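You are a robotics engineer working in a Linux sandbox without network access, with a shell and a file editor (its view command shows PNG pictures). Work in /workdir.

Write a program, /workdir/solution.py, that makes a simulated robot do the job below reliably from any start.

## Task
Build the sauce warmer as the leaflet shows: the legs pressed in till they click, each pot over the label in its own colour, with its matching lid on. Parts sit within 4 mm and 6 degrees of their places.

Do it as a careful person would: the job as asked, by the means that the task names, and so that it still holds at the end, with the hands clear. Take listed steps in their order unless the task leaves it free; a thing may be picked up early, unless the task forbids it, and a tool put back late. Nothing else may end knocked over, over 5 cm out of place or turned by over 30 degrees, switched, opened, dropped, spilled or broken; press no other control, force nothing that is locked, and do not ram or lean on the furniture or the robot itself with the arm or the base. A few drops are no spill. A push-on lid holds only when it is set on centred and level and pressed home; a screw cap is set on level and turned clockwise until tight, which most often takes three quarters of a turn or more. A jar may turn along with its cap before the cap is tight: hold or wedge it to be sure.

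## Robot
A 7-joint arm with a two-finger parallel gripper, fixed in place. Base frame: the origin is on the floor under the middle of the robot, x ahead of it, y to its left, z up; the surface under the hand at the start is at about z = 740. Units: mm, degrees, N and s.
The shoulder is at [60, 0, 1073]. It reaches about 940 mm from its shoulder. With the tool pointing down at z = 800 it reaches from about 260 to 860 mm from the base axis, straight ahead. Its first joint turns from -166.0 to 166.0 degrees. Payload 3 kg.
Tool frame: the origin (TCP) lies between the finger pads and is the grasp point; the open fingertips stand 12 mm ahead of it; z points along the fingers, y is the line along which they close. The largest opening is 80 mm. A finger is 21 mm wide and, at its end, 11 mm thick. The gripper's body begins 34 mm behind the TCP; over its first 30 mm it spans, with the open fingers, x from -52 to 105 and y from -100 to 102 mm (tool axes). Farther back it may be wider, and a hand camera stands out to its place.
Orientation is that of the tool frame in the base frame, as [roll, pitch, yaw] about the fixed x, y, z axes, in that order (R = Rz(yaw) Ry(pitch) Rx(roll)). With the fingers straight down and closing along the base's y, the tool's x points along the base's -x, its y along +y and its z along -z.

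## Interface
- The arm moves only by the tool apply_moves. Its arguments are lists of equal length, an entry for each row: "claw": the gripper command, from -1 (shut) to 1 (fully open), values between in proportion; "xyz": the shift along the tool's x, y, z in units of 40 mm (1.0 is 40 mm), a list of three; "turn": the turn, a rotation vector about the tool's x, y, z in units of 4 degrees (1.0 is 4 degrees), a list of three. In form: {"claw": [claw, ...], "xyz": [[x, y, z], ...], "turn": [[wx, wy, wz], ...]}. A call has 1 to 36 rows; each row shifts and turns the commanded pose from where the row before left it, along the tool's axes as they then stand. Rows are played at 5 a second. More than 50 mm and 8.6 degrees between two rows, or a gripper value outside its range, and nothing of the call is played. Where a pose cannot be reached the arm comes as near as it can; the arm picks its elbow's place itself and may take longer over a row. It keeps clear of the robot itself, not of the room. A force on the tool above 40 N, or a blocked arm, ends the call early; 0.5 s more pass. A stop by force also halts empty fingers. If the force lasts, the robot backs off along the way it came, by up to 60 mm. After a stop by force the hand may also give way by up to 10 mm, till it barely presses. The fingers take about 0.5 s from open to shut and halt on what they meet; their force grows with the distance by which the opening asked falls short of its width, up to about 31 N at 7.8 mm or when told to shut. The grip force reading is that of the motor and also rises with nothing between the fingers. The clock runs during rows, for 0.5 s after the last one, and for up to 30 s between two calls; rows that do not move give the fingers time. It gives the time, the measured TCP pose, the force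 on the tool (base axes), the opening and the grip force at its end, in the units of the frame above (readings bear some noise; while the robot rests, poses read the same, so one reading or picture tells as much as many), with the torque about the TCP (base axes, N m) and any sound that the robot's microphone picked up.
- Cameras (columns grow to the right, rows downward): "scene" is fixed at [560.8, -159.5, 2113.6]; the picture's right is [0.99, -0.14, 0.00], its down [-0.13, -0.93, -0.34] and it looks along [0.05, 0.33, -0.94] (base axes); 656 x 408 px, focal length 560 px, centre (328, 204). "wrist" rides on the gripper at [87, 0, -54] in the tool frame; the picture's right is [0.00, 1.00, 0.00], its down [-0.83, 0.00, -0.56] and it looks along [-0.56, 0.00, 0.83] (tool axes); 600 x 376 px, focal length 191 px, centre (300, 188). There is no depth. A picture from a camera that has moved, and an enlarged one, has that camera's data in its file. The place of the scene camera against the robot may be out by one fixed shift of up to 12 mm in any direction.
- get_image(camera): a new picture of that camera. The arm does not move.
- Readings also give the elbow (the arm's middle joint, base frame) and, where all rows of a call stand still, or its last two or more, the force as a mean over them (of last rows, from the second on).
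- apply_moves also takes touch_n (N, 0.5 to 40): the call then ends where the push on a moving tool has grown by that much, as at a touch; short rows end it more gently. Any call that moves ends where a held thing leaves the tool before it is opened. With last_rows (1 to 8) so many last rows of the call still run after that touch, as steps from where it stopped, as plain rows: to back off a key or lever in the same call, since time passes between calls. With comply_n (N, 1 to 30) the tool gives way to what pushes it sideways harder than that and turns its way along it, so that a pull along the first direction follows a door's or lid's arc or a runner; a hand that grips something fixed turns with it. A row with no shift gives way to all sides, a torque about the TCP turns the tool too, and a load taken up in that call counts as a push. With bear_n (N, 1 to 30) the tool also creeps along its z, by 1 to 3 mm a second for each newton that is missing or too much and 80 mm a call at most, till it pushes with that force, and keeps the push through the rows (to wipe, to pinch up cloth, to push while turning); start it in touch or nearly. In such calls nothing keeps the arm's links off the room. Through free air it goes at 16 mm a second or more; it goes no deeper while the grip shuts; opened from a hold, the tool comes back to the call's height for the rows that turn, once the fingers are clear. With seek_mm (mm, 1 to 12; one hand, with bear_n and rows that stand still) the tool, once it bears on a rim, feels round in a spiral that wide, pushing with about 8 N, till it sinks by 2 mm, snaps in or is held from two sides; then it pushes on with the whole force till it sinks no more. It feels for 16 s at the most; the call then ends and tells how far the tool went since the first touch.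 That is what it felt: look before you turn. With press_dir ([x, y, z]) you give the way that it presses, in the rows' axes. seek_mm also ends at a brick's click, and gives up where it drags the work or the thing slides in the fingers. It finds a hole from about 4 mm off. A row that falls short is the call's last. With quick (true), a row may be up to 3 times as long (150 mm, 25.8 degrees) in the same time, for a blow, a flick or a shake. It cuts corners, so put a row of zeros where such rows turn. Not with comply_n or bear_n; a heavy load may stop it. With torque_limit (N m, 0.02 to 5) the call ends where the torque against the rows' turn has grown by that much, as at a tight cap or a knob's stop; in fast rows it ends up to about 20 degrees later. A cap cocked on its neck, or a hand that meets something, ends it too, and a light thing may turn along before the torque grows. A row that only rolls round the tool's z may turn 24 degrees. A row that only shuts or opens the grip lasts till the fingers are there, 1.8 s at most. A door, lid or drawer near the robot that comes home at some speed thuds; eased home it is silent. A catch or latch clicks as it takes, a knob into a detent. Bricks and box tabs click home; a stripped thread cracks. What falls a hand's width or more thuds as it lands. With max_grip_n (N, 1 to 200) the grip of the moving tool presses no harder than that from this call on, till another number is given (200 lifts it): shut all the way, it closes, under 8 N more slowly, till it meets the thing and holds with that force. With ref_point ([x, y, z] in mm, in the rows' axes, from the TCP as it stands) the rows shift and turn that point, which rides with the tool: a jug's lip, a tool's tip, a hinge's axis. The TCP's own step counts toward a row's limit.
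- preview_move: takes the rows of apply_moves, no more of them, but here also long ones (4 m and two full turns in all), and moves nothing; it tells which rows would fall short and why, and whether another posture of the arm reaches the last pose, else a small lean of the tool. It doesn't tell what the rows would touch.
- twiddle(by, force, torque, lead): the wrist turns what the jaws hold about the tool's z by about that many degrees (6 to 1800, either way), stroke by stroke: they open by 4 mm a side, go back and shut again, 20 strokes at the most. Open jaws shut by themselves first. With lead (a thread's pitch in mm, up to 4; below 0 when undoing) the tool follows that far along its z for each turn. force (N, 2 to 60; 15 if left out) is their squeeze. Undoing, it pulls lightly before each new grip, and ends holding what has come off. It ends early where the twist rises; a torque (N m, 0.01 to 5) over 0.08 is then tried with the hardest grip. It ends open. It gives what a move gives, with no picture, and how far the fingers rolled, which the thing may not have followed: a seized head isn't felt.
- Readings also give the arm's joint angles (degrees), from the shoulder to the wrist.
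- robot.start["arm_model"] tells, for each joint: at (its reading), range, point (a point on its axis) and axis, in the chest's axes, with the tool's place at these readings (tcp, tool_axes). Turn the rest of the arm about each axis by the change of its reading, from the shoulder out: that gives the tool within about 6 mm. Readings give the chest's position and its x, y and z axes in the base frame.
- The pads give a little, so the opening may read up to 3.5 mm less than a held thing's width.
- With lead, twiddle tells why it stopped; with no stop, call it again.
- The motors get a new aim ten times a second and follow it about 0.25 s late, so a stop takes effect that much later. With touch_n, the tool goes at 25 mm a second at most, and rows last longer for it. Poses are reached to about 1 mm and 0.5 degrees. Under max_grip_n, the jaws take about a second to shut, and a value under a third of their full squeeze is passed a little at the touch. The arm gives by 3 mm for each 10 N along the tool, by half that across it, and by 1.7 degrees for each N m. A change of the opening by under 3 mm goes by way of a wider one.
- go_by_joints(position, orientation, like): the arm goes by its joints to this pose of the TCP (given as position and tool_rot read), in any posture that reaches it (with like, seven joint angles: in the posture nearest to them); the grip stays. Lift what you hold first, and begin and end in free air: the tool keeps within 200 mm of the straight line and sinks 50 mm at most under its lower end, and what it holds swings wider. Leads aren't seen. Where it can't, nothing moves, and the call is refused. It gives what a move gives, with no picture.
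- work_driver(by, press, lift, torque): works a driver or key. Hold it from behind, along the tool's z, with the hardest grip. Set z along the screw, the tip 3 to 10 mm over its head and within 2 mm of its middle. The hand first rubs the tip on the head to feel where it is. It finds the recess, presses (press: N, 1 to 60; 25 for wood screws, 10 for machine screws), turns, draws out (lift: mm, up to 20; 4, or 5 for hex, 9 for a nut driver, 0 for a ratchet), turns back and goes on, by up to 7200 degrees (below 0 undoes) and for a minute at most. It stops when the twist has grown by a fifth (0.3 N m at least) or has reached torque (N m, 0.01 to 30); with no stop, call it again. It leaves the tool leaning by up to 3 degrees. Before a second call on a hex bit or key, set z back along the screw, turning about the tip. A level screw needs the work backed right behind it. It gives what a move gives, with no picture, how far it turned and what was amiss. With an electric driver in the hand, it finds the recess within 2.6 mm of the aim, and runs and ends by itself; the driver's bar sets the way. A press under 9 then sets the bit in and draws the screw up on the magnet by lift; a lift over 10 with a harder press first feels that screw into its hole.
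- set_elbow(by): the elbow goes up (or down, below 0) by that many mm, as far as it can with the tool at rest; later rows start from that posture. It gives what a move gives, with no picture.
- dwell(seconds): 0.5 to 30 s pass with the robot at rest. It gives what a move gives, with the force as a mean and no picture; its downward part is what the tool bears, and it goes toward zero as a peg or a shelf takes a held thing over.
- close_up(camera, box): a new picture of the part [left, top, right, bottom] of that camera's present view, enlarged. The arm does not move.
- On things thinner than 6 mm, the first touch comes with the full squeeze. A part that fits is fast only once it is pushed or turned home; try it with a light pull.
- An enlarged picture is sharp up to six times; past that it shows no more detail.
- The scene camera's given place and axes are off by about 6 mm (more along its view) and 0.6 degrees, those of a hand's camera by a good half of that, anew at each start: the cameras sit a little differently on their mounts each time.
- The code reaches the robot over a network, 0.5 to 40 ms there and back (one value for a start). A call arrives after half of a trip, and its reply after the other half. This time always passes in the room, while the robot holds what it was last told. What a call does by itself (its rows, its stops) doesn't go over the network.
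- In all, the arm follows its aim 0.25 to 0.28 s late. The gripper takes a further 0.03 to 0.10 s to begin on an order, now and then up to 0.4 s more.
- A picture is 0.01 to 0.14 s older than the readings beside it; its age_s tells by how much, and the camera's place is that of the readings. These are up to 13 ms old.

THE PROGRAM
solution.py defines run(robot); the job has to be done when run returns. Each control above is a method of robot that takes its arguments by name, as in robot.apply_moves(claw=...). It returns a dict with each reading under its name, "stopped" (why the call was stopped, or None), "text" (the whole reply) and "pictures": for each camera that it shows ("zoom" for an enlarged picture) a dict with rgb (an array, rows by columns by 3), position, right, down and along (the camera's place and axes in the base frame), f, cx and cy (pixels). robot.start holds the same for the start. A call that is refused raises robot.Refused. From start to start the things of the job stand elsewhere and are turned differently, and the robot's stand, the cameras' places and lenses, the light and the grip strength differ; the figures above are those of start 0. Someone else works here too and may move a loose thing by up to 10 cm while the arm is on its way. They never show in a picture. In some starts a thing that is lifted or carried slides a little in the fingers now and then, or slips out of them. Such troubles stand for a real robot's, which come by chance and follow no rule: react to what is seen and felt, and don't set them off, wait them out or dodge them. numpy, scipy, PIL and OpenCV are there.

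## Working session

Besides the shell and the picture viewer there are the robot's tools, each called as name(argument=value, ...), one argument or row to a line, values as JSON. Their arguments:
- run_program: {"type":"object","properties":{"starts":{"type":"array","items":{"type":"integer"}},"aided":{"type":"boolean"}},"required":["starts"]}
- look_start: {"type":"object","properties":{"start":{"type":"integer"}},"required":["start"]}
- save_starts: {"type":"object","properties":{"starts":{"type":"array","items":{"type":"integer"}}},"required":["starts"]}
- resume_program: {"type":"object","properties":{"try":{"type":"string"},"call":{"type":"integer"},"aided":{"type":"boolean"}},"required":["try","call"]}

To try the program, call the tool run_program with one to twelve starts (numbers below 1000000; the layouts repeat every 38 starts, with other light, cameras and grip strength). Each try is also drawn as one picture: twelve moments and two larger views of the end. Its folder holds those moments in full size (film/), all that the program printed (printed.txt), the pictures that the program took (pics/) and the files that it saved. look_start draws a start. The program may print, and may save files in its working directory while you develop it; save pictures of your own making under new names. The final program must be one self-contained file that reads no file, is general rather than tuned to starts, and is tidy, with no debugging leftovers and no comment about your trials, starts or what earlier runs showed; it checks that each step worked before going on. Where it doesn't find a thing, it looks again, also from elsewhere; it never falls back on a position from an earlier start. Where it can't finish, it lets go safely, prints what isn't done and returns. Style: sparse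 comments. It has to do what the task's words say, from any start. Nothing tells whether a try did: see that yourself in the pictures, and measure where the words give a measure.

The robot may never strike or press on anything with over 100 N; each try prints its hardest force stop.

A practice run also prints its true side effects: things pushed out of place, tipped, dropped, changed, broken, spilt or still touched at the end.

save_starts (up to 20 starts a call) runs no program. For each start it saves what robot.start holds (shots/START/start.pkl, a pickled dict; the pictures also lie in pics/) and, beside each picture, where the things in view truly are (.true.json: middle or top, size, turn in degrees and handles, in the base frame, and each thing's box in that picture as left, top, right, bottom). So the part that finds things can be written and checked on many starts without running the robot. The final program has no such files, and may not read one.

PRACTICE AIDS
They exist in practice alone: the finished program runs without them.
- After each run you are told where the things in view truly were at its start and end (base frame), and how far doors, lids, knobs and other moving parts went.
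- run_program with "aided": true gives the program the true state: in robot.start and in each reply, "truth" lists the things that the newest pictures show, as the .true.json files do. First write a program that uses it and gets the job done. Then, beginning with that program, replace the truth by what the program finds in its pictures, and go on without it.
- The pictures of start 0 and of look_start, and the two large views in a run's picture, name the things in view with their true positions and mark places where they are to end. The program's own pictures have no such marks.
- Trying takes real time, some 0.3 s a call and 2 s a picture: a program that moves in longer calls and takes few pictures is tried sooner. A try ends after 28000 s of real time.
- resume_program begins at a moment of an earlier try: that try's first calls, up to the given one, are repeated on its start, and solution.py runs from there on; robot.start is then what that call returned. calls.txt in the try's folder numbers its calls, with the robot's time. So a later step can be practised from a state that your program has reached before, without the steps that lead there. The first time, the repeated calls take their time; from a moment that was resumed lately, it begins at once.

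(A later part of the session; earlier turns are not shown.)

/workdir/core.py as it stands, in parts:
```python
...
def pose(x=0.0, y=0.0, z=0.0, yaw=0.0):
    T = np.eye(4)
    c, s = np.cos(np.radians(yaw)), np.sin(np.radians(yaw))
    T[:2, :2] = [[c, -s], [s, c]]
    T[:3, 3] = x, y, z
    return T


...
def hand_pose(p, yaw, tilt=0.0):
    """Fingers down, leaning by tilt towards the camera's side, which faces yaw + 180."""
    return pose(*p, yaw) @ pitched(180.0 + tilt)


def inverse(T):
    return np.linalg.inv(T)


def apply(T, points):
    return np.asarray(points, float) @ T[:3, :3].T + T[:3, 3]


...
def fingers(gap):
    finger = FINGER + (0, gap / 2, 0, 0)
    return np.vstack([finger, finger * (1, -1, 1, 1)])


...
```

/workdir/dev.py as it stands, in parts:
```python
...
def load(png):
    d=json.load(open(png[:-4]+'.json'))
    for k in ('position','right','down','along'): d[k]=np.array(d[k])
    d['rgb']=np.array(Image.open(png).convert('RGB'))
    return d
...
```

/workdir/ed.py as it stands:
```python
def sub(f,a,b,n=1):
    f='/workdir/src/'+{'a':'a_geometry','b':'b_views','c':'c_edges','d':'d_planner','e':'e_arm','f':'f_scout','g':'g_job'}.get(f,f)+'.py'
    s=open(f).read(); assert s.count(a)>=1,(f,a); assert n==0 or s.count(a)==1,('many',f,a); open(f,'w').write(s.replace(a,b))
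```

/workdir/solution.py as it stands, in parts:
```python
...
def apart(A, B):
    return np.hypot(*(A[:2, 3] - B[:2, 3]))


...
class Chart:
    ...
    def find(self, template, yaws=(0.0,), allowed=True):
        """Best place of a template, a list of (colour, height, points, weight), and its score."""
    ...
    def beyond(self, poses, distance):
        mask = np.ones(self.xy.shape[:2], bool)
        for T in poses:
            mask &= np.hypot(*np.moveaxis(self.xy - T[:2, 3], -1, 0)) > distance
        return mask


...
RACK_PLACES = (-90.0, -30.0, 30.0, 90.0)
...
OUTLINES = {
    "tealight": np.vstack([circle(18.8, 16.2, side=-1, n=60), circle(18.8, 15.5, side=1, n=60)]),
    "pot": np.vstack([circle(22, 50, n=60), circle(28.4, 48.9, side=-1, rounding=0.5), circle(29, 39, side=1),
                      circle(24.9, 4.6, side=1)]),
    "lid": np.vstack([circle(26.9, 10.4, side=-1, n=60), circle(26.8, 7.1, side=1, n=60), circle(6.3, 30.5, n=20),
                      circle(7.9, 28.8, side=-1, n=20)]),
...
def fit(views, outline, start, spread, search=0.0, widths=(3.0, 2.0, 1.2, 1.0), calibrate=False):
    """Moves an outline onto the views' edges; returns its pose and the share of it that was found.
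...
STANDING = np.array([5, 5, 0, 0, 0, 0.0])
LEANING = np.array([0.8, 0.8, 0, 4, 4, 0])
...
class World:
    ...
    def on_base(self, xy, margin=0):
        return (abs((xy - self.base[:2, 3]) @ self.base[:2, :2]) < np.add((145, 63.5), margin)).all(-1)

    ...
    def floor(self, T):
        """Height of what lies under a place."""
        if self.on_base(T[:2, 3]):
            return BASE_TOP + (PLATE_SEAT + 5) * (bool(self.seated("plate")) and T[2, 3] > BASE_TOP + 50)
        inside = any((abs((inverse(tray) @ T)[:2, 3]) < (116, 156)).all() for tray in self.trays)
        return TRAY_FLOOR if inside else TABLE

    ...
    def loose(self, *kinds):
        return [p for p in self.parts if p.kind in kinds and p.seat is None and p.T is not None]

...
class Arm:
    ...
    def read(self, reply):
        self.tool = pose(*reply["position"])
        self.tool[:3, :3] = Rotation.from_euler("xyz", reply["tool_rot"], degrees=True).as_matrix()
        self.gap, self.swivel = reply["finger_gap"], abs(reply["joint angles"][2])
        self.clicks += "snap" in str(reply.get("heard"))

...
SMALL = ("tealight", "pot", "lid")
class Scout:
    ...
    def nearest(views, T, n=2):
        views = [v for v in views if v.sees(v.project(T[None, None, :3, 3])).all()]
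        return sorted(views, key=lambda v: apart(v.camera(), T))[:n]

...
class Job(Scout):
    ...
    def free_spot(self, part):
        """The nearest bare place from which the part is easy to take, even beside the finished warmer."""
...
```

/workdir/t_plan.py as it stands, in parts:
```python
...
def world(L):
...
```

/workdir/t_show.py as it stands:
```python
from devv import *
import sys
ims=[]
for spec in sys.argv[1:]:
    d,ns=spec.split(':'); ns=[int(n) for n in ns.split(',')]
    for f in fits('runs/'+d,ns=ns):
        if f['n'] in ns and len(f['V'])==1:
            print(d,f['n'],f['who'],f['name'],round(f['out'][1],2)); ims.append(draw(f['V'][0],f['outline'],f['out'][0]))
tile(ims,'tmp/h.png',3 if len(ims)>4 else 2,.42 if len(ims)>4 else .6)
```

```bash
cd /workdir; sed -n '1272p;1317p' solution.py; grep -n -B12 -A25 "fingers met" runs/050_start215/log.txt | cut -c1-170; cat ll.sh; ls runs/050_start215 runs/050_start215/pics | head -40; df -h /workdir | tail -1
```

```text
        fits = sorted((max(fit(self.nearest(views, T, 3), OUTLINES["leg"], T, *how)[1] for how in ((STANDING / 5,), (LEANING, 1.5))), k)
            finds = [(*chart.find(template, yaws, chart.beyond(places, radius) & (chart is beside or world.on_base(chart.xy, 20))), z)
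39-[28 41s] grip tealight 1.01 tilt -0.00 [494.73  -0.24] 52
40-[31 52s] pin tealight 0.98 [347.67 494.07 740.  ] [-0.07  0.46] 0.00
41-[36 57s] pin tealight 0.97 [347.85 494.18 740.  ] [0.18 0.11] 0.00
42-[37 58s] at grip [ 0.24 -0.54 -0.2 ] gap 36.00
43-[41 63s] hold tealight 0.96 [ 0.07 -0.21  0.24] [ 0.   -0.21  0.  ]
44-[42 63s] warmer 0.98 [0.38 0.04] -0.10
45-[44 65s] above 0 [ 0.1   0.31 10.7 ]
46-[45 67s] set tealight True [ 0.3  -0.19 -0.1 ] False
47-[47 70s]    TRUTH tealight [346.0, 301.0, 764.0] yaw -176.00 tilt 0 was [348.0, 495.0, 748.0] tcp [345.2 300.5 846.5]
48-[48 70s] pin tealight 1.00 [346.56 300.41 756.  ] [ 0.72 -0.42] 48.16
49-[48 70s] grip tealight 1.46 tilt -0.00 [425.5    8.35] 52
50-[50 74s] pin tealight 0.97 [547.82 116.04 744.  ] [0.14 0.35] 0.00
51:[53 79s] SETBACK the fingers met something above the tealight
52-[71 105s] warmer 0.78 [ 0.   -0.26] -0.11
53-[71 105s] tray 0.85 [133.27 651.26] 144.60
54-[71 105s] tray 0.90 [572.85 210.91] 134.84
55-[71 105s] confirm plate 0.97 [103.44 672.33 756.  ] [-0.18 -0.17]
56-[71 105s] rack 0.75 0.54 [   0.72 -108.56]
57-[71 105s] confirm tealight 1.00 [793.93 266.38 740.  ] [-0.19 -0.23]
58-[71 105s] confirm red lid 0.70 [711.37 369.74 740.  ] [-0.16 -0.35]
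59-[71 105s] confirm black lid 0.70 [722.39 141.48 740.  ] [ 0.2  -0.31]
60-[71 105s] confirm pink lid 0.87 [578.33 315.42 744.  ] [ 0.05 -0.18]
61-[71 105s] confirm red pot 0.69 [591.71 175.73 744.  ] [-0.05  0.32]
62-[71 105s] confirm black pot 0.71 [488.85 208.41 744.  ] [-0.57 -0.51]
63-[71 105s] confirm pink pot 0.61 [648.65  35.86 740.  ] [-0.13 -0.2 ]
64-[71 105s]    candidate tealight 0.95 0.99 [547.59 115.62 744.  ]
65-[71 105s]    candidate tealight 0.51 0.38 [149.05 784.25 744.  ]
66-[71 105s]    candidate tealight 0.51 0.36 [ 13.36 593.01 744.  ]
67-[71 105s] seek tealight 0.94 [547.59 115.62 744.  ]
68-[71 105s] legs [0.67 0.   0.71 1.   0.72 3.   0.74 2.  ]
69-[71 105s] grip tealight 1.47 tilt -0.00 [425.39 -46.66] 52
70-[73 113s] pin tealight 0.98 [548.17 116.01 744.  ] [0.58 0.38] 0.00
71-[77 118s] pin tealight 0.97 [548.09 116.45 744.  ] [-0.08  0.44] 0.00
72-[78 119s] at grip [ 1.17 -1.26  0.1 ] gap 36.50
73-[83 126s] hold tealight 0.90 [-0.08  0.16  0.15] [-0.    0.13 -0.  ]
74-[84 126s] warmer 0.87 [-0.36  0.11] 0.04
75-[87 130s] above 0 [-0.38  0.18 10.21]
76-[88 132s] set tealight True [-0.58  0.08  0.21] False
#!/bin/bash
# drop-recovery log: ll.sh RUN from n
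awk -v a=$2 '{n=substr($1,2)+0; if (n>=a) print}' runs/$1/log.txt | grep -E "DROP|SETBACK|suspect|hunt|hold|\] grip|\] set|STOP|hinge|swung|side|turned|CRASH|Error" | sed -E 's/ +/ /g; s/ was \[[^]]*\]//; s/ tcp.*//' | cut -c1-110 | head -${3:-20}
runs/050_start215:
calls.pkl
calls.txt
film
film.png
fits.pkl
log.txt
pics
printed.txt
solution.py

runs/050_start215/pics:
000_scene.json
000_scene.png
000_wrist.json
000_wrist.png
002_wrist.json
002_wrist.png
006_wrist.json
006_wrist.png
008_wrist.json
008_wrist.png
011_wrist.json
011_wrist.png
013_wrist.json
013_wrist.png
016_wrist.json
016_wrist.png
020_zoom.json
020_zoom.png
022_zoom.json
022_zoom.png
025_zoom.json
025_zoom.png
027_zoom.json
027_zoom.png
031_zoom.json
031_zoom.png
034_zoom.json
034_zoom.png
/dev/vda        252G  7.7G   74G  10% /
```

```bash
cd /workdir; cat calls.py; python3 - <<'E'
import pickle,numpy as np
C=pickle.load(open('runs/050_start215/calls.pkl','rb'))
print(type(C),len(C))
for i in range(48,56):
    c=C[i]
    print(i,type(c), [ (k if not isinstance(k,dict) else list(k)) for k in c] if not isinstance(c,dict) else list(c))
    break
E
sed -n 49,56p runs/050_start215/calls.txt | cut -c1-250
```

```text
import sys,pickle,numpy as np
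np.set_printoptions(suppress=True,precision=1,linewidth=200)
d,a,b=sys.argv[1],int(sys.argv[2]),int(sys.argv[3])
for n,name,kw,r in pickle.load(open(f'runs/{d}/calls.pkl','rb')):
    if a<=n<=b:
        print(n,name,len(kw.get('claw',[])),{k:v for k,v in kw.items() if k not in('claw','xyz','turn')},r.get('t'),r.get('position'),r.get('tool_rot'),'F',r.get('ft_force'),r.get('wrist_torque'),'gap',r.get('finger_gap'),r.get('stopped') or '',r.get('heard') or '')
        if len(sys.argv)>4:
            for t in r.get('truth') or []:
                if sys.argv[4] in t['name']: print('      ',t['name'],t['centre'],t.get('yaw'),t.get('tilt'))
<class 'list'> 378
48 <class 'tuple'> [49, 'apply_moves', ['claw', 'xyz', 'turn'], ['stopped', 't', 'position', 'tool_rot', 'ft_force', 'mean force', 'wrist_torque', 'finger_gap', 'grip_force', 'joint angles', 'elbow', "joints allow a turn about the tool's z of", 'chest position', 'chest axes', 'truth']]
49 73.8 s apply_moves
50 73.8 s close_up
51 75.0 s apply_moves
52 75.9 s apply_moves
53 78.8 s apply_moves
54 79.5 s apply_moves
55 80.6 s apply_moves
56 83.4 s apply_moves
```

```bash
cd /workdir; python3 calls.py 050_start215 49 55 | cut -c1-260; python3 t_show.py 050_start215:50; python3 - <<'E'
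import pickle
for n,name,kw,r in pickle.load(open('/workdir/runs/050_start215/calls.pkl','rb')):
    if n in (50,53):
        for t in r.get('truth') or []:
            if 'tealight' in t['name'] or 'tray' in t['name'] or 'pot' in t['name']: print(n,t['name'],t['centre'],t.get('yaw'),t.get('size'))
E
```

```text
49 apply_moves 12 {} 73.8 [547.7, 114.9, 832.9] [179.7, 0.0, -175.1] F [0.8, -0.5, 0.3] [-0.01, -0.02, -0.03] gap 52.2  
50 close_up 0 {'camera': 'wrist', 'box': [239, 145, 366, 224]} None None None F None None gap None  
51 apply_moves 3 {} 75.0 [546.6, 116.2, 808.2] [179.7, 0.0, -175.1] F [-0.5, 0.1, -0.7] [-0.01, -0.03, 0.01] gap 52.2  
52 apply_moves 2 {} 75.9 [547.1, 116.0, 809.9] [-179.8, -0.1, -175.0] F [0.1, 0.0, -0.1] [0.02, 0.0, 0.01] gap 52.2  
53 apply_moves 10 {'touch_n': 5} 78.8 [547.8, 116.2, 767.0] [180.0, -0.1, -175.1] F [-0.2, -0.2, 1.4] [0.08, -0.03, 0.04] gap 52.2 stopped in row 10: the force on the tool changed by as much as was asked; the commanded pose now lies on the row's line, as far a
54 apply_moves 1 {} 79.5 [547.0, 116.1, 767.1] [-179.9, -0.1, -175.1] F [-0.5, -0.3, 0.0] [0.02, -0.06, 0.02] gap 52.2  
55 apply_moves 3 {'max_grip_n': 200} 80.6 [547.0, 116.1, 767.1] [-179.9, -0.1, -175.1] F [-1.2, 0.8, 0.1] [0.0, -0.01, -0.01] gap 52.2  
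050_start215 50 pin_down tealight 0.97
50 tealight [548.0, 117.0, 752.0] 46.0 [37.0, 37.0, 16.0]
50 red sauce pot [591.0, 177.0, 769.0] -123.0 [58.0, 58.0, 50.0]
50 red pot lid [711.0, 371.0, 755.0] 27.0 [53.0, 53.0, 30.0]
50 tealight [794.0, 268.0, 748.0] 119.0 [37.0, 37.0, 16.0]
50 black sauce pot [488.0, 209.0, 769.0] 88.0 [58.0, 58.0, 50.0]
50 black pot lid [722.0, 143.0, 755.0] -50.0 [53.0, 53.0, 30.0]
50 tealight [346.0, 301.0, 764.0] -176.0 [37.0, 37.0, 16.0]
50 pink sauce pot [649.0, 38.0, 765.0] -151.0 [58.0, 58.0, 50.0]
50 pink pot lid [578.0, 317.0, 759.0] -45.0 [53.0, 53.0, 30.0]
50 green pot tray [573.0, 212.0, 747.0] -45.0 [240.0, 320.0, 14.0]
53 tealight [548.0, 117.0, 752.0] 46.0 [37.0, 37.0, 16.0]
53 red sauce pot [591.0, 177.0, 769.0] -123.0 [58.0, 58.0, 50.0]
53 red pot lid [711.0, 371.0, 755.0] 27.0 [53.0, 53.0, 30.0]
53 tealight [794.0, 268.0, 748.0] 119.0 [37.0, 37.0, 16.0]
53 black sauce pot [488.0, 209.0, 769.0] 88.0 [58.0, 58.0, 50.0]
53 black pot lid [722.0, 143.0, 755.0] -50.0 [53.0, 53.0, 30.0]
53 tealight [346.0, 301.0, 764.0] -176.0 [37.0, 37.0, 16.0]
53 pink sauce pot [649.0, 38.0, 765.0] -151.0 [58.0, 58.0, 50.0]
53 pink pot lid [578.0, 317.0, 759.0] -45.0 [53.0, 53.0, 30.0]
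53 green pot tray [573.0, 212.0, 747.0] -45.0 [240.0, 320.0, 14.0]
```

View /workdir/runs/050_start215/pics/050_zoom.png

```text
The path /workdir/runs/050_start215/pics/050_zoom.png does not exist. Please provide a valid path.
```

View /workdir/tmp/h.png

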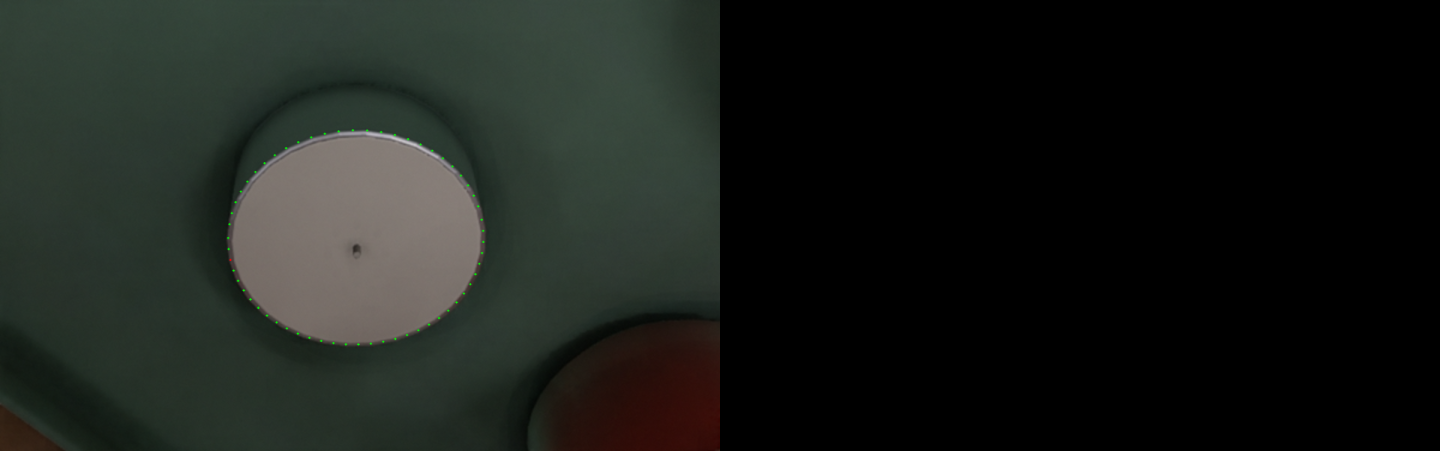

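```bash
cd /workdir; python3 - <<'E'
import pickle,numpy as np
from core import *
tray=pose(573,212,744,-45)
tool=hand_pose((547.8,116.2,767.0),4.9)
for g in (52,):
    F=apply(tool,fingers(g)[:,:3]); L=apply(inverse(tray),F)
    low=F[:,2]-fingers(g)[:,3]<756
    print(L[low].min(0),L[low].max(0))
print(apply(inverse(tray),(548,117,744)))
for n,name,kw,r in pickle.load(open('/workdir/runs/050_start215/calls.pkl','rb')):
    if n==53: print(r['stopped'])
E
```

```text
[  17.67443887 -114.60607947   13.        ] [ 82.16903864 -56.51376157  13.        ]
[ 49.49747468 -84.85281374   0.        ]
stopped in row 10: the force on the tool changed by as much as was asked; the commanded pose now lies on the row's line, as far along as the tool got
```

```bash
cd /workdir; grep -lE "CRASH|Traceback" runs/*/log.txt runs/*/printed.txt 2>/dev/null | head -20; cat devlog.py | head -70; grep -h SETBACK runs/0{36,37,38,39,50}_*/log.txt 2>/dev/null | sed -E 's/^\[[^]]*\] //; s/(red|black|pink) //' | sort | uniq -c | sort -rn; grep -h Setback runs/040_*/printed.txt
```

```text
runs/035_start68/log.txt
runs/016_start48/printed.txt
runs/017_start76/printed.txt
runs/021_start37/printed.txt
runs/024_start39/printed.txt
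runs/025_start39/printed.txt
runs/026_start39/printed.txt
runs/026_start41/printed.txt
runs/026_start44/printed.txt
runs/035_start68/printed.txt
runs/047_start185/printed.txt


# ---- development logging only
np.set_printoptions(suppress=True, precision=2, linewidth=200)
import pickle as _pk, time as _time
_LOG = open('log.txt', 'w'); _STATE = {'n': 0, 't': 0}; _CALLS = []
def log(*a):
    print(f"[{_STATE['n']} {_STATE['t']:.0f}s]", *[f'{x:.2f}' if isinstance(x, float) else x for x in a], file=_LOG, flush=True)
class _Spy:
    def __init__(s, r):
        s.r = r; s.start = r.start; s.Refused = r.Refused; s.known = []; s.note(r.start)
    def note(s, rep):
        p = rep.get('position')
        if p is not None: s.p = np.array(p); s.gap = rep['finger_gap']; _STATE['t'] = rep['t']
        T = rep.get('truth') or []
        for t in T:
            same = [k for k in s.known if k['name'] == t['name']]
            d = lambda k: np.linalg.norm(np.subtract(k['centre'], t['centre']))
            if same and min(map(d, same)) < 2.5 and min(same, key=d).get('tilt') == t.get('tilt'): continue
            far = np.linalg.norm(np.array(t['centre']) - s.p) > 70
            if same and far and (len(same) >= {'tealight': 3, 'warmer leg': 4}.get(t['name'], 1)): log('   TRUTH', t['name'], t['centre'], 'yaw', t.get('yaw'), 'tilt', t.get('tilt'), 'was', min(same, key=d)['centre'], 'tcp', s.p)
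            if far: s.known.append(t)
    def __getattr__(s, name):
        def call(**kw):
            rep = getattr(s.r, name)(**kw); _STATE['n'] += 1
            s.note(rep)
            if rep.get('stopped') and 'changed by as much' not in rep['stopped']: log('   STOP', rep['stopped'])
            if rep.get('heard'): log('   HEARD', rep['heard'])
            _CALLS.append((_STATE['n'], name, kw, {k: v for k, v in rep.items() if k not in ('pictures', 'text')}))
            return rep
        return call
_run = run
def run(robot):
    try:
        _run(_Spy(robot))
    finally:
        _pk.dump(_CALLS, open('calls.pkl', 'wb')); log('end')
_FITS = []; _fit = fit; _look = Arm.look; _NPIC = [0]
def _look2(self, *a, **k):
    v = _look(self, *a, **k); v.index = _NPIC[0]; v.gap = 80 if len(a) > 2 and a[2] else self.gap; _NPIC[0] += 1; return v
Arm.look = _look2
def fit(views, outline, start, *a, **k):
    import sys
    r = _fit(views, outline, start, *a, **k); fr = sys._getframe(1); part = fr.f_locals.get('part')
    if not views: return r
    _FITS.append(dict(who=fr.f_code.co_name, name=getattr(part, 'name', ''), kind=getattr(part, 'kind', ''), seat=getattr(part, 'seat', None), views=[(v.index, v.tool, v.gap) for v in views], outline=outline, start=start, args=a, kw=k, out=r,
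                      mount=views[0].eye.mount.copy(), gain=views[0].eye.gain.copy(), n=_STATE['n']))
    return r
_run2 = run
def run(robot):
    try:
        _run2(robot)
    finally:
        _pk.dump(_FITS, open('fits.pkl', 'wb'))
_run3 = run
def run(robot):
    try:
        _run3(robot)
    except Exception:
        import traceback; log('CRASH', traceback.format_exc()); print('CRASH')
     14 SETBACK the plate isn't where it was
     12 SETBACK no pot was found
     12 SETBACK no plate was found
      8 SETBACK dropped on purpose
      5 SETBACK there is no room to grip the leg
      5 SETBACK a move ended early (the pose wasn't reached)
      3 SETBACK the lid isn't where it was
      2 SETBACK the leg sits badly in the fingers
      2 SETBACK the leg isn't held any more
      2 SETBACK a move ended early (stopped in row 4: the held thing left the tool; the commanded pose is now the measuone)
      2 SETBACK a move ended early (stopped in row 2: the force on the tool passed its limit at 40 N (the readings are from after the stop); the commanded pose is now the measuone)
      1 SETBACK the tealight sits badly in the fingers
      1 SETBACK the tealight isn't where it was
      1 SETBACK the plate sits badly in the fingers
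      1 SETBACK the lid isn't held any more
      1 SETBACK the leg doesn't go in
      1 SETBACK the fingers met something above the tealight
      1 SETBACK a move ended early (stopped in row 9: the held thing left the tool; the commanded pose is now the measuone)
      1 SETBACK a move ended early (stopped in row 2: the force on the tool passed its limit at 44 N (the readings are from after the stop); the commanded pose is now the measuone)
      1 SETBACK a move ended early (stopped in row 2: the force on the tool passed its limit at 43 N (the readings are from after the stop); the commanded pose is now the measuone)
      1 SETBACK a move ended early (stopped in row 2: the force on the tool passed its limit at 41 N (the readings are from after the stop); the commanded pose is now the measuone)
      1 SETBACK a move ended early (stopped in row 16: the held thing left the tool; the commanded pose is now the measuone)
Setback: the pink lid isn't held any more
Setback: the leg isn't held any more
Setback: the tealight isn't where it was
```

```bash
cd /workdir; for f in runs/035_start68/log.txt; do grep -A30 CRASH $f | tail -8 | cut -c1-200; done; for f in runs/047_start185 runs/026_start44 runs/025_start39; do echo == $f; tail -8 $f/printed.txt | cut -c1-200; done
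```

```text
  File "solution.py", line 1752, in run
    _run(_Spy(robot))
    ~~~~^^^^^^^^^^^^^
  File "solution.py", line 1713, in run
    if job.build():
       ~~~~~~~~~^^
  File "solution.py", line 1815, in _build
    if step[0] in('leg','plate'): return False
== runs/047_start185
  File "<frozen runpy>", line 203, in _run_module_as_main
  File "<frozen runpy>", line 88, in _run_code
  File "solution.py", line 4, in run
    print(r['position'],r['tool_rot'],r['finger_gap'],r['grip_force'],[(t['centre'],t['tilt']) for t in r['truth'] if t['name']=='warmer leg' and t['centre'][1]<420 and t['centre'][0]<420])
          ~^^^^^^^^^^^^
KeyError: 'position'
== runs/026_start44
    log('SETBACK',e); j.load=None; a.open_to(70); a.rise(100)
                                                  ~~~~~~^^^^^
  File "solution.py", line 866, in rise
    self.move([shifted(self.aim, z=height)], step, rest)
    ~~~~~~~~~^^^^^^^^^^^^^^^^^^^^^^^^^^^^^^^^^^^^^^^^^^^
  File "solution.py", line 863, in move
    raise Setback(f"a move ended early ({stop})")
<run_path>.Setback: a move ended early (the pose wasn't reached)
== runs/025_start39
    a.claw=26/40-1; a.move([shifted(G,z=60)],30,1); a.settle(shifted(G,z=15)); a.lower(15,5,3)
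                                                    ~~~~~~~~^^^^^^^^^^^^^^^^^
  File "solution.py", line 832, in settle
    self.move([goal], step, 1)
    ~~~~~~~~~^^^^^^^^^^^^^^^^^
  File "solution.py", line 820, in move
    raise Setback(f"a move ended early ({stop})")
<run_path>.Setback: a move ended early (stopped in row 4: the force on the tool passed its limit at 54 N (the readings are from after the stop); the commanded pose is now the measured one)
```

```bash
cd /workdir; python3 - <<'E'
from ed import sub
sub('f','''        fits = sorted((max(fit(self.nearest(views, T, 3), OUTLINES["leg"], T, *how)[1] for how in ((STANDING / 5,), (LEANING, 1.5))), k)
                      for k, T in enumerate(places))
''','''        ways = (STANDING / 5,), (LEANING, 1.5)
        fits = sorted((max(fit(self.nearest(views, T, 3), OUTLINES["leg"], T, *way)[1] for way in ways), k)
                      for k, T in enumerate(places))
''')
sub('f','''        for _ in range(3):
            finds = [(*chart.find(template, yaws, chart.beyond(places, radius) & (chart is beside or world.on_base(chart.xy, 20))), z)
''','''        within = {beside: True, upon: world.on_base(upon.xy, 20)}
        for _ in range(3):
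            finds = [(*chart.find(template, yaws, chart.beyond(places, radius) & within[chart]), z)
''')
sub('g','''        if part.kind in SMALL or part.fallen:
            spot = self.free_spot(part)
            return pose(*part.T[:2, 3], self.world.floor(part.T)) if spot is None else spot
        if part.T is not None:
            return part.T
        places = [self.world.rack @ pose(x, 0, -18) for x in RACK_PLACES]
        return max(places, key=lambda T: min((apart(T, leg.T) for leg in self.world.loose("leg")), default=0))
''','''        if part.kind not in SMALL and not part.fallen:
            return part.T
        spot = self.free_spot(part)
        return pose(*part.T[:2, 3], self.world.floor(part.T)) if spot is None else spot
''')
sub('g','''            except Setback as setback:
                print("Setback:", setback)''','''            except (Setback, self.arm.robot.Refused) as setback:
                print("Setback:", setback)''')
sub('e','''        if 12 < self.swivel < 85:
            self.read(self.robot.set_elbow(by=200))''','''        if 12 < self.swivel < 85:
            with suppress(self.robot.Refused):
                self.read(self.robot.set_elbow(by=200))''')
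E
python3 build.py final; python3 -m pyflakes solution.py 2>&1 | head; grep -n "log(" solution.py | head; grep -n "#" solution.py | cut -c1-150; cp solution.py tmp/final_v2.py
```

```text
python3.13: No module named pyflakes
109:    r, g, b = np.moveaxis(np.log(rgb + 8.0), -1, 0)
136:        hues = np.log(rgb[:, ::2] / rgb[:, 1:2])
139:        votes = sum(np.log(map_coordinates(counts, (casts + step + 1.5).T / 0.02, order=1) + 0.1) for step in HUE_STEPS)
185:        view, level = copy(self), np.log(self.raw * self.eye.gain + 8)
19:# Places on the base, from the middle of its top; the labels lie towards -y.
25:# ---------------------------------------------------------------- geometry
97:# ---------------------------------------------------------------- pictures
100:HUE_STEPS = ((0, 0), (-0.25, 0.39), (-0.44, 0.14), (-0.19, 0.27))   # log red and blue over green: wood, slate, tray, paper
360:# ---------------------------------------------------------------- edge fitting
361:# An outline has a row for each edge point: place, tangent, outward direction, the sign of the step in
362:# brightness going outward (0: any), the side it shows on (1: near, -1: far, 0: all), and its rounding.
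576:# ---------------------------------------------------------------- clearance and reach
577:# A solid is a row: x, y, yaw, half length, half width, rounding, height of its top, slope of its lean towards y.
756:# ---------------------------------------------------------------- parts and grips
760:    tiers: tuple        # radius and top of each section
761:    tips: tuple         # heights on the part at which the fingertips may stand, best first
765:    rests: tuple        # lean and height of the middle for each way that it can lie
766:    doubt: tuple        # how loosely such a pose is known
767:    girths: tuple       # heights at which it can be gripped when it has fallen, and its width there
825:    local: np.ndarray   # the tool in the part's frame
1022:# ---------------------------------------------------------------- the arm
1118:# ---------------------------------------------------------------- finding things
1253:        world.wary = True   # a lost part may be lying on the warmer
1410:# ---------------------------------------------------------------- the job
1428:    # ------------------------------------------------------------ handling
1641:    # ------------------------------------------------------------ making room
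1687:    # ------------------------------------------------------------ the leaflet's steps
1731:    # ------------------------------------------------------------ getting over setbacks
```

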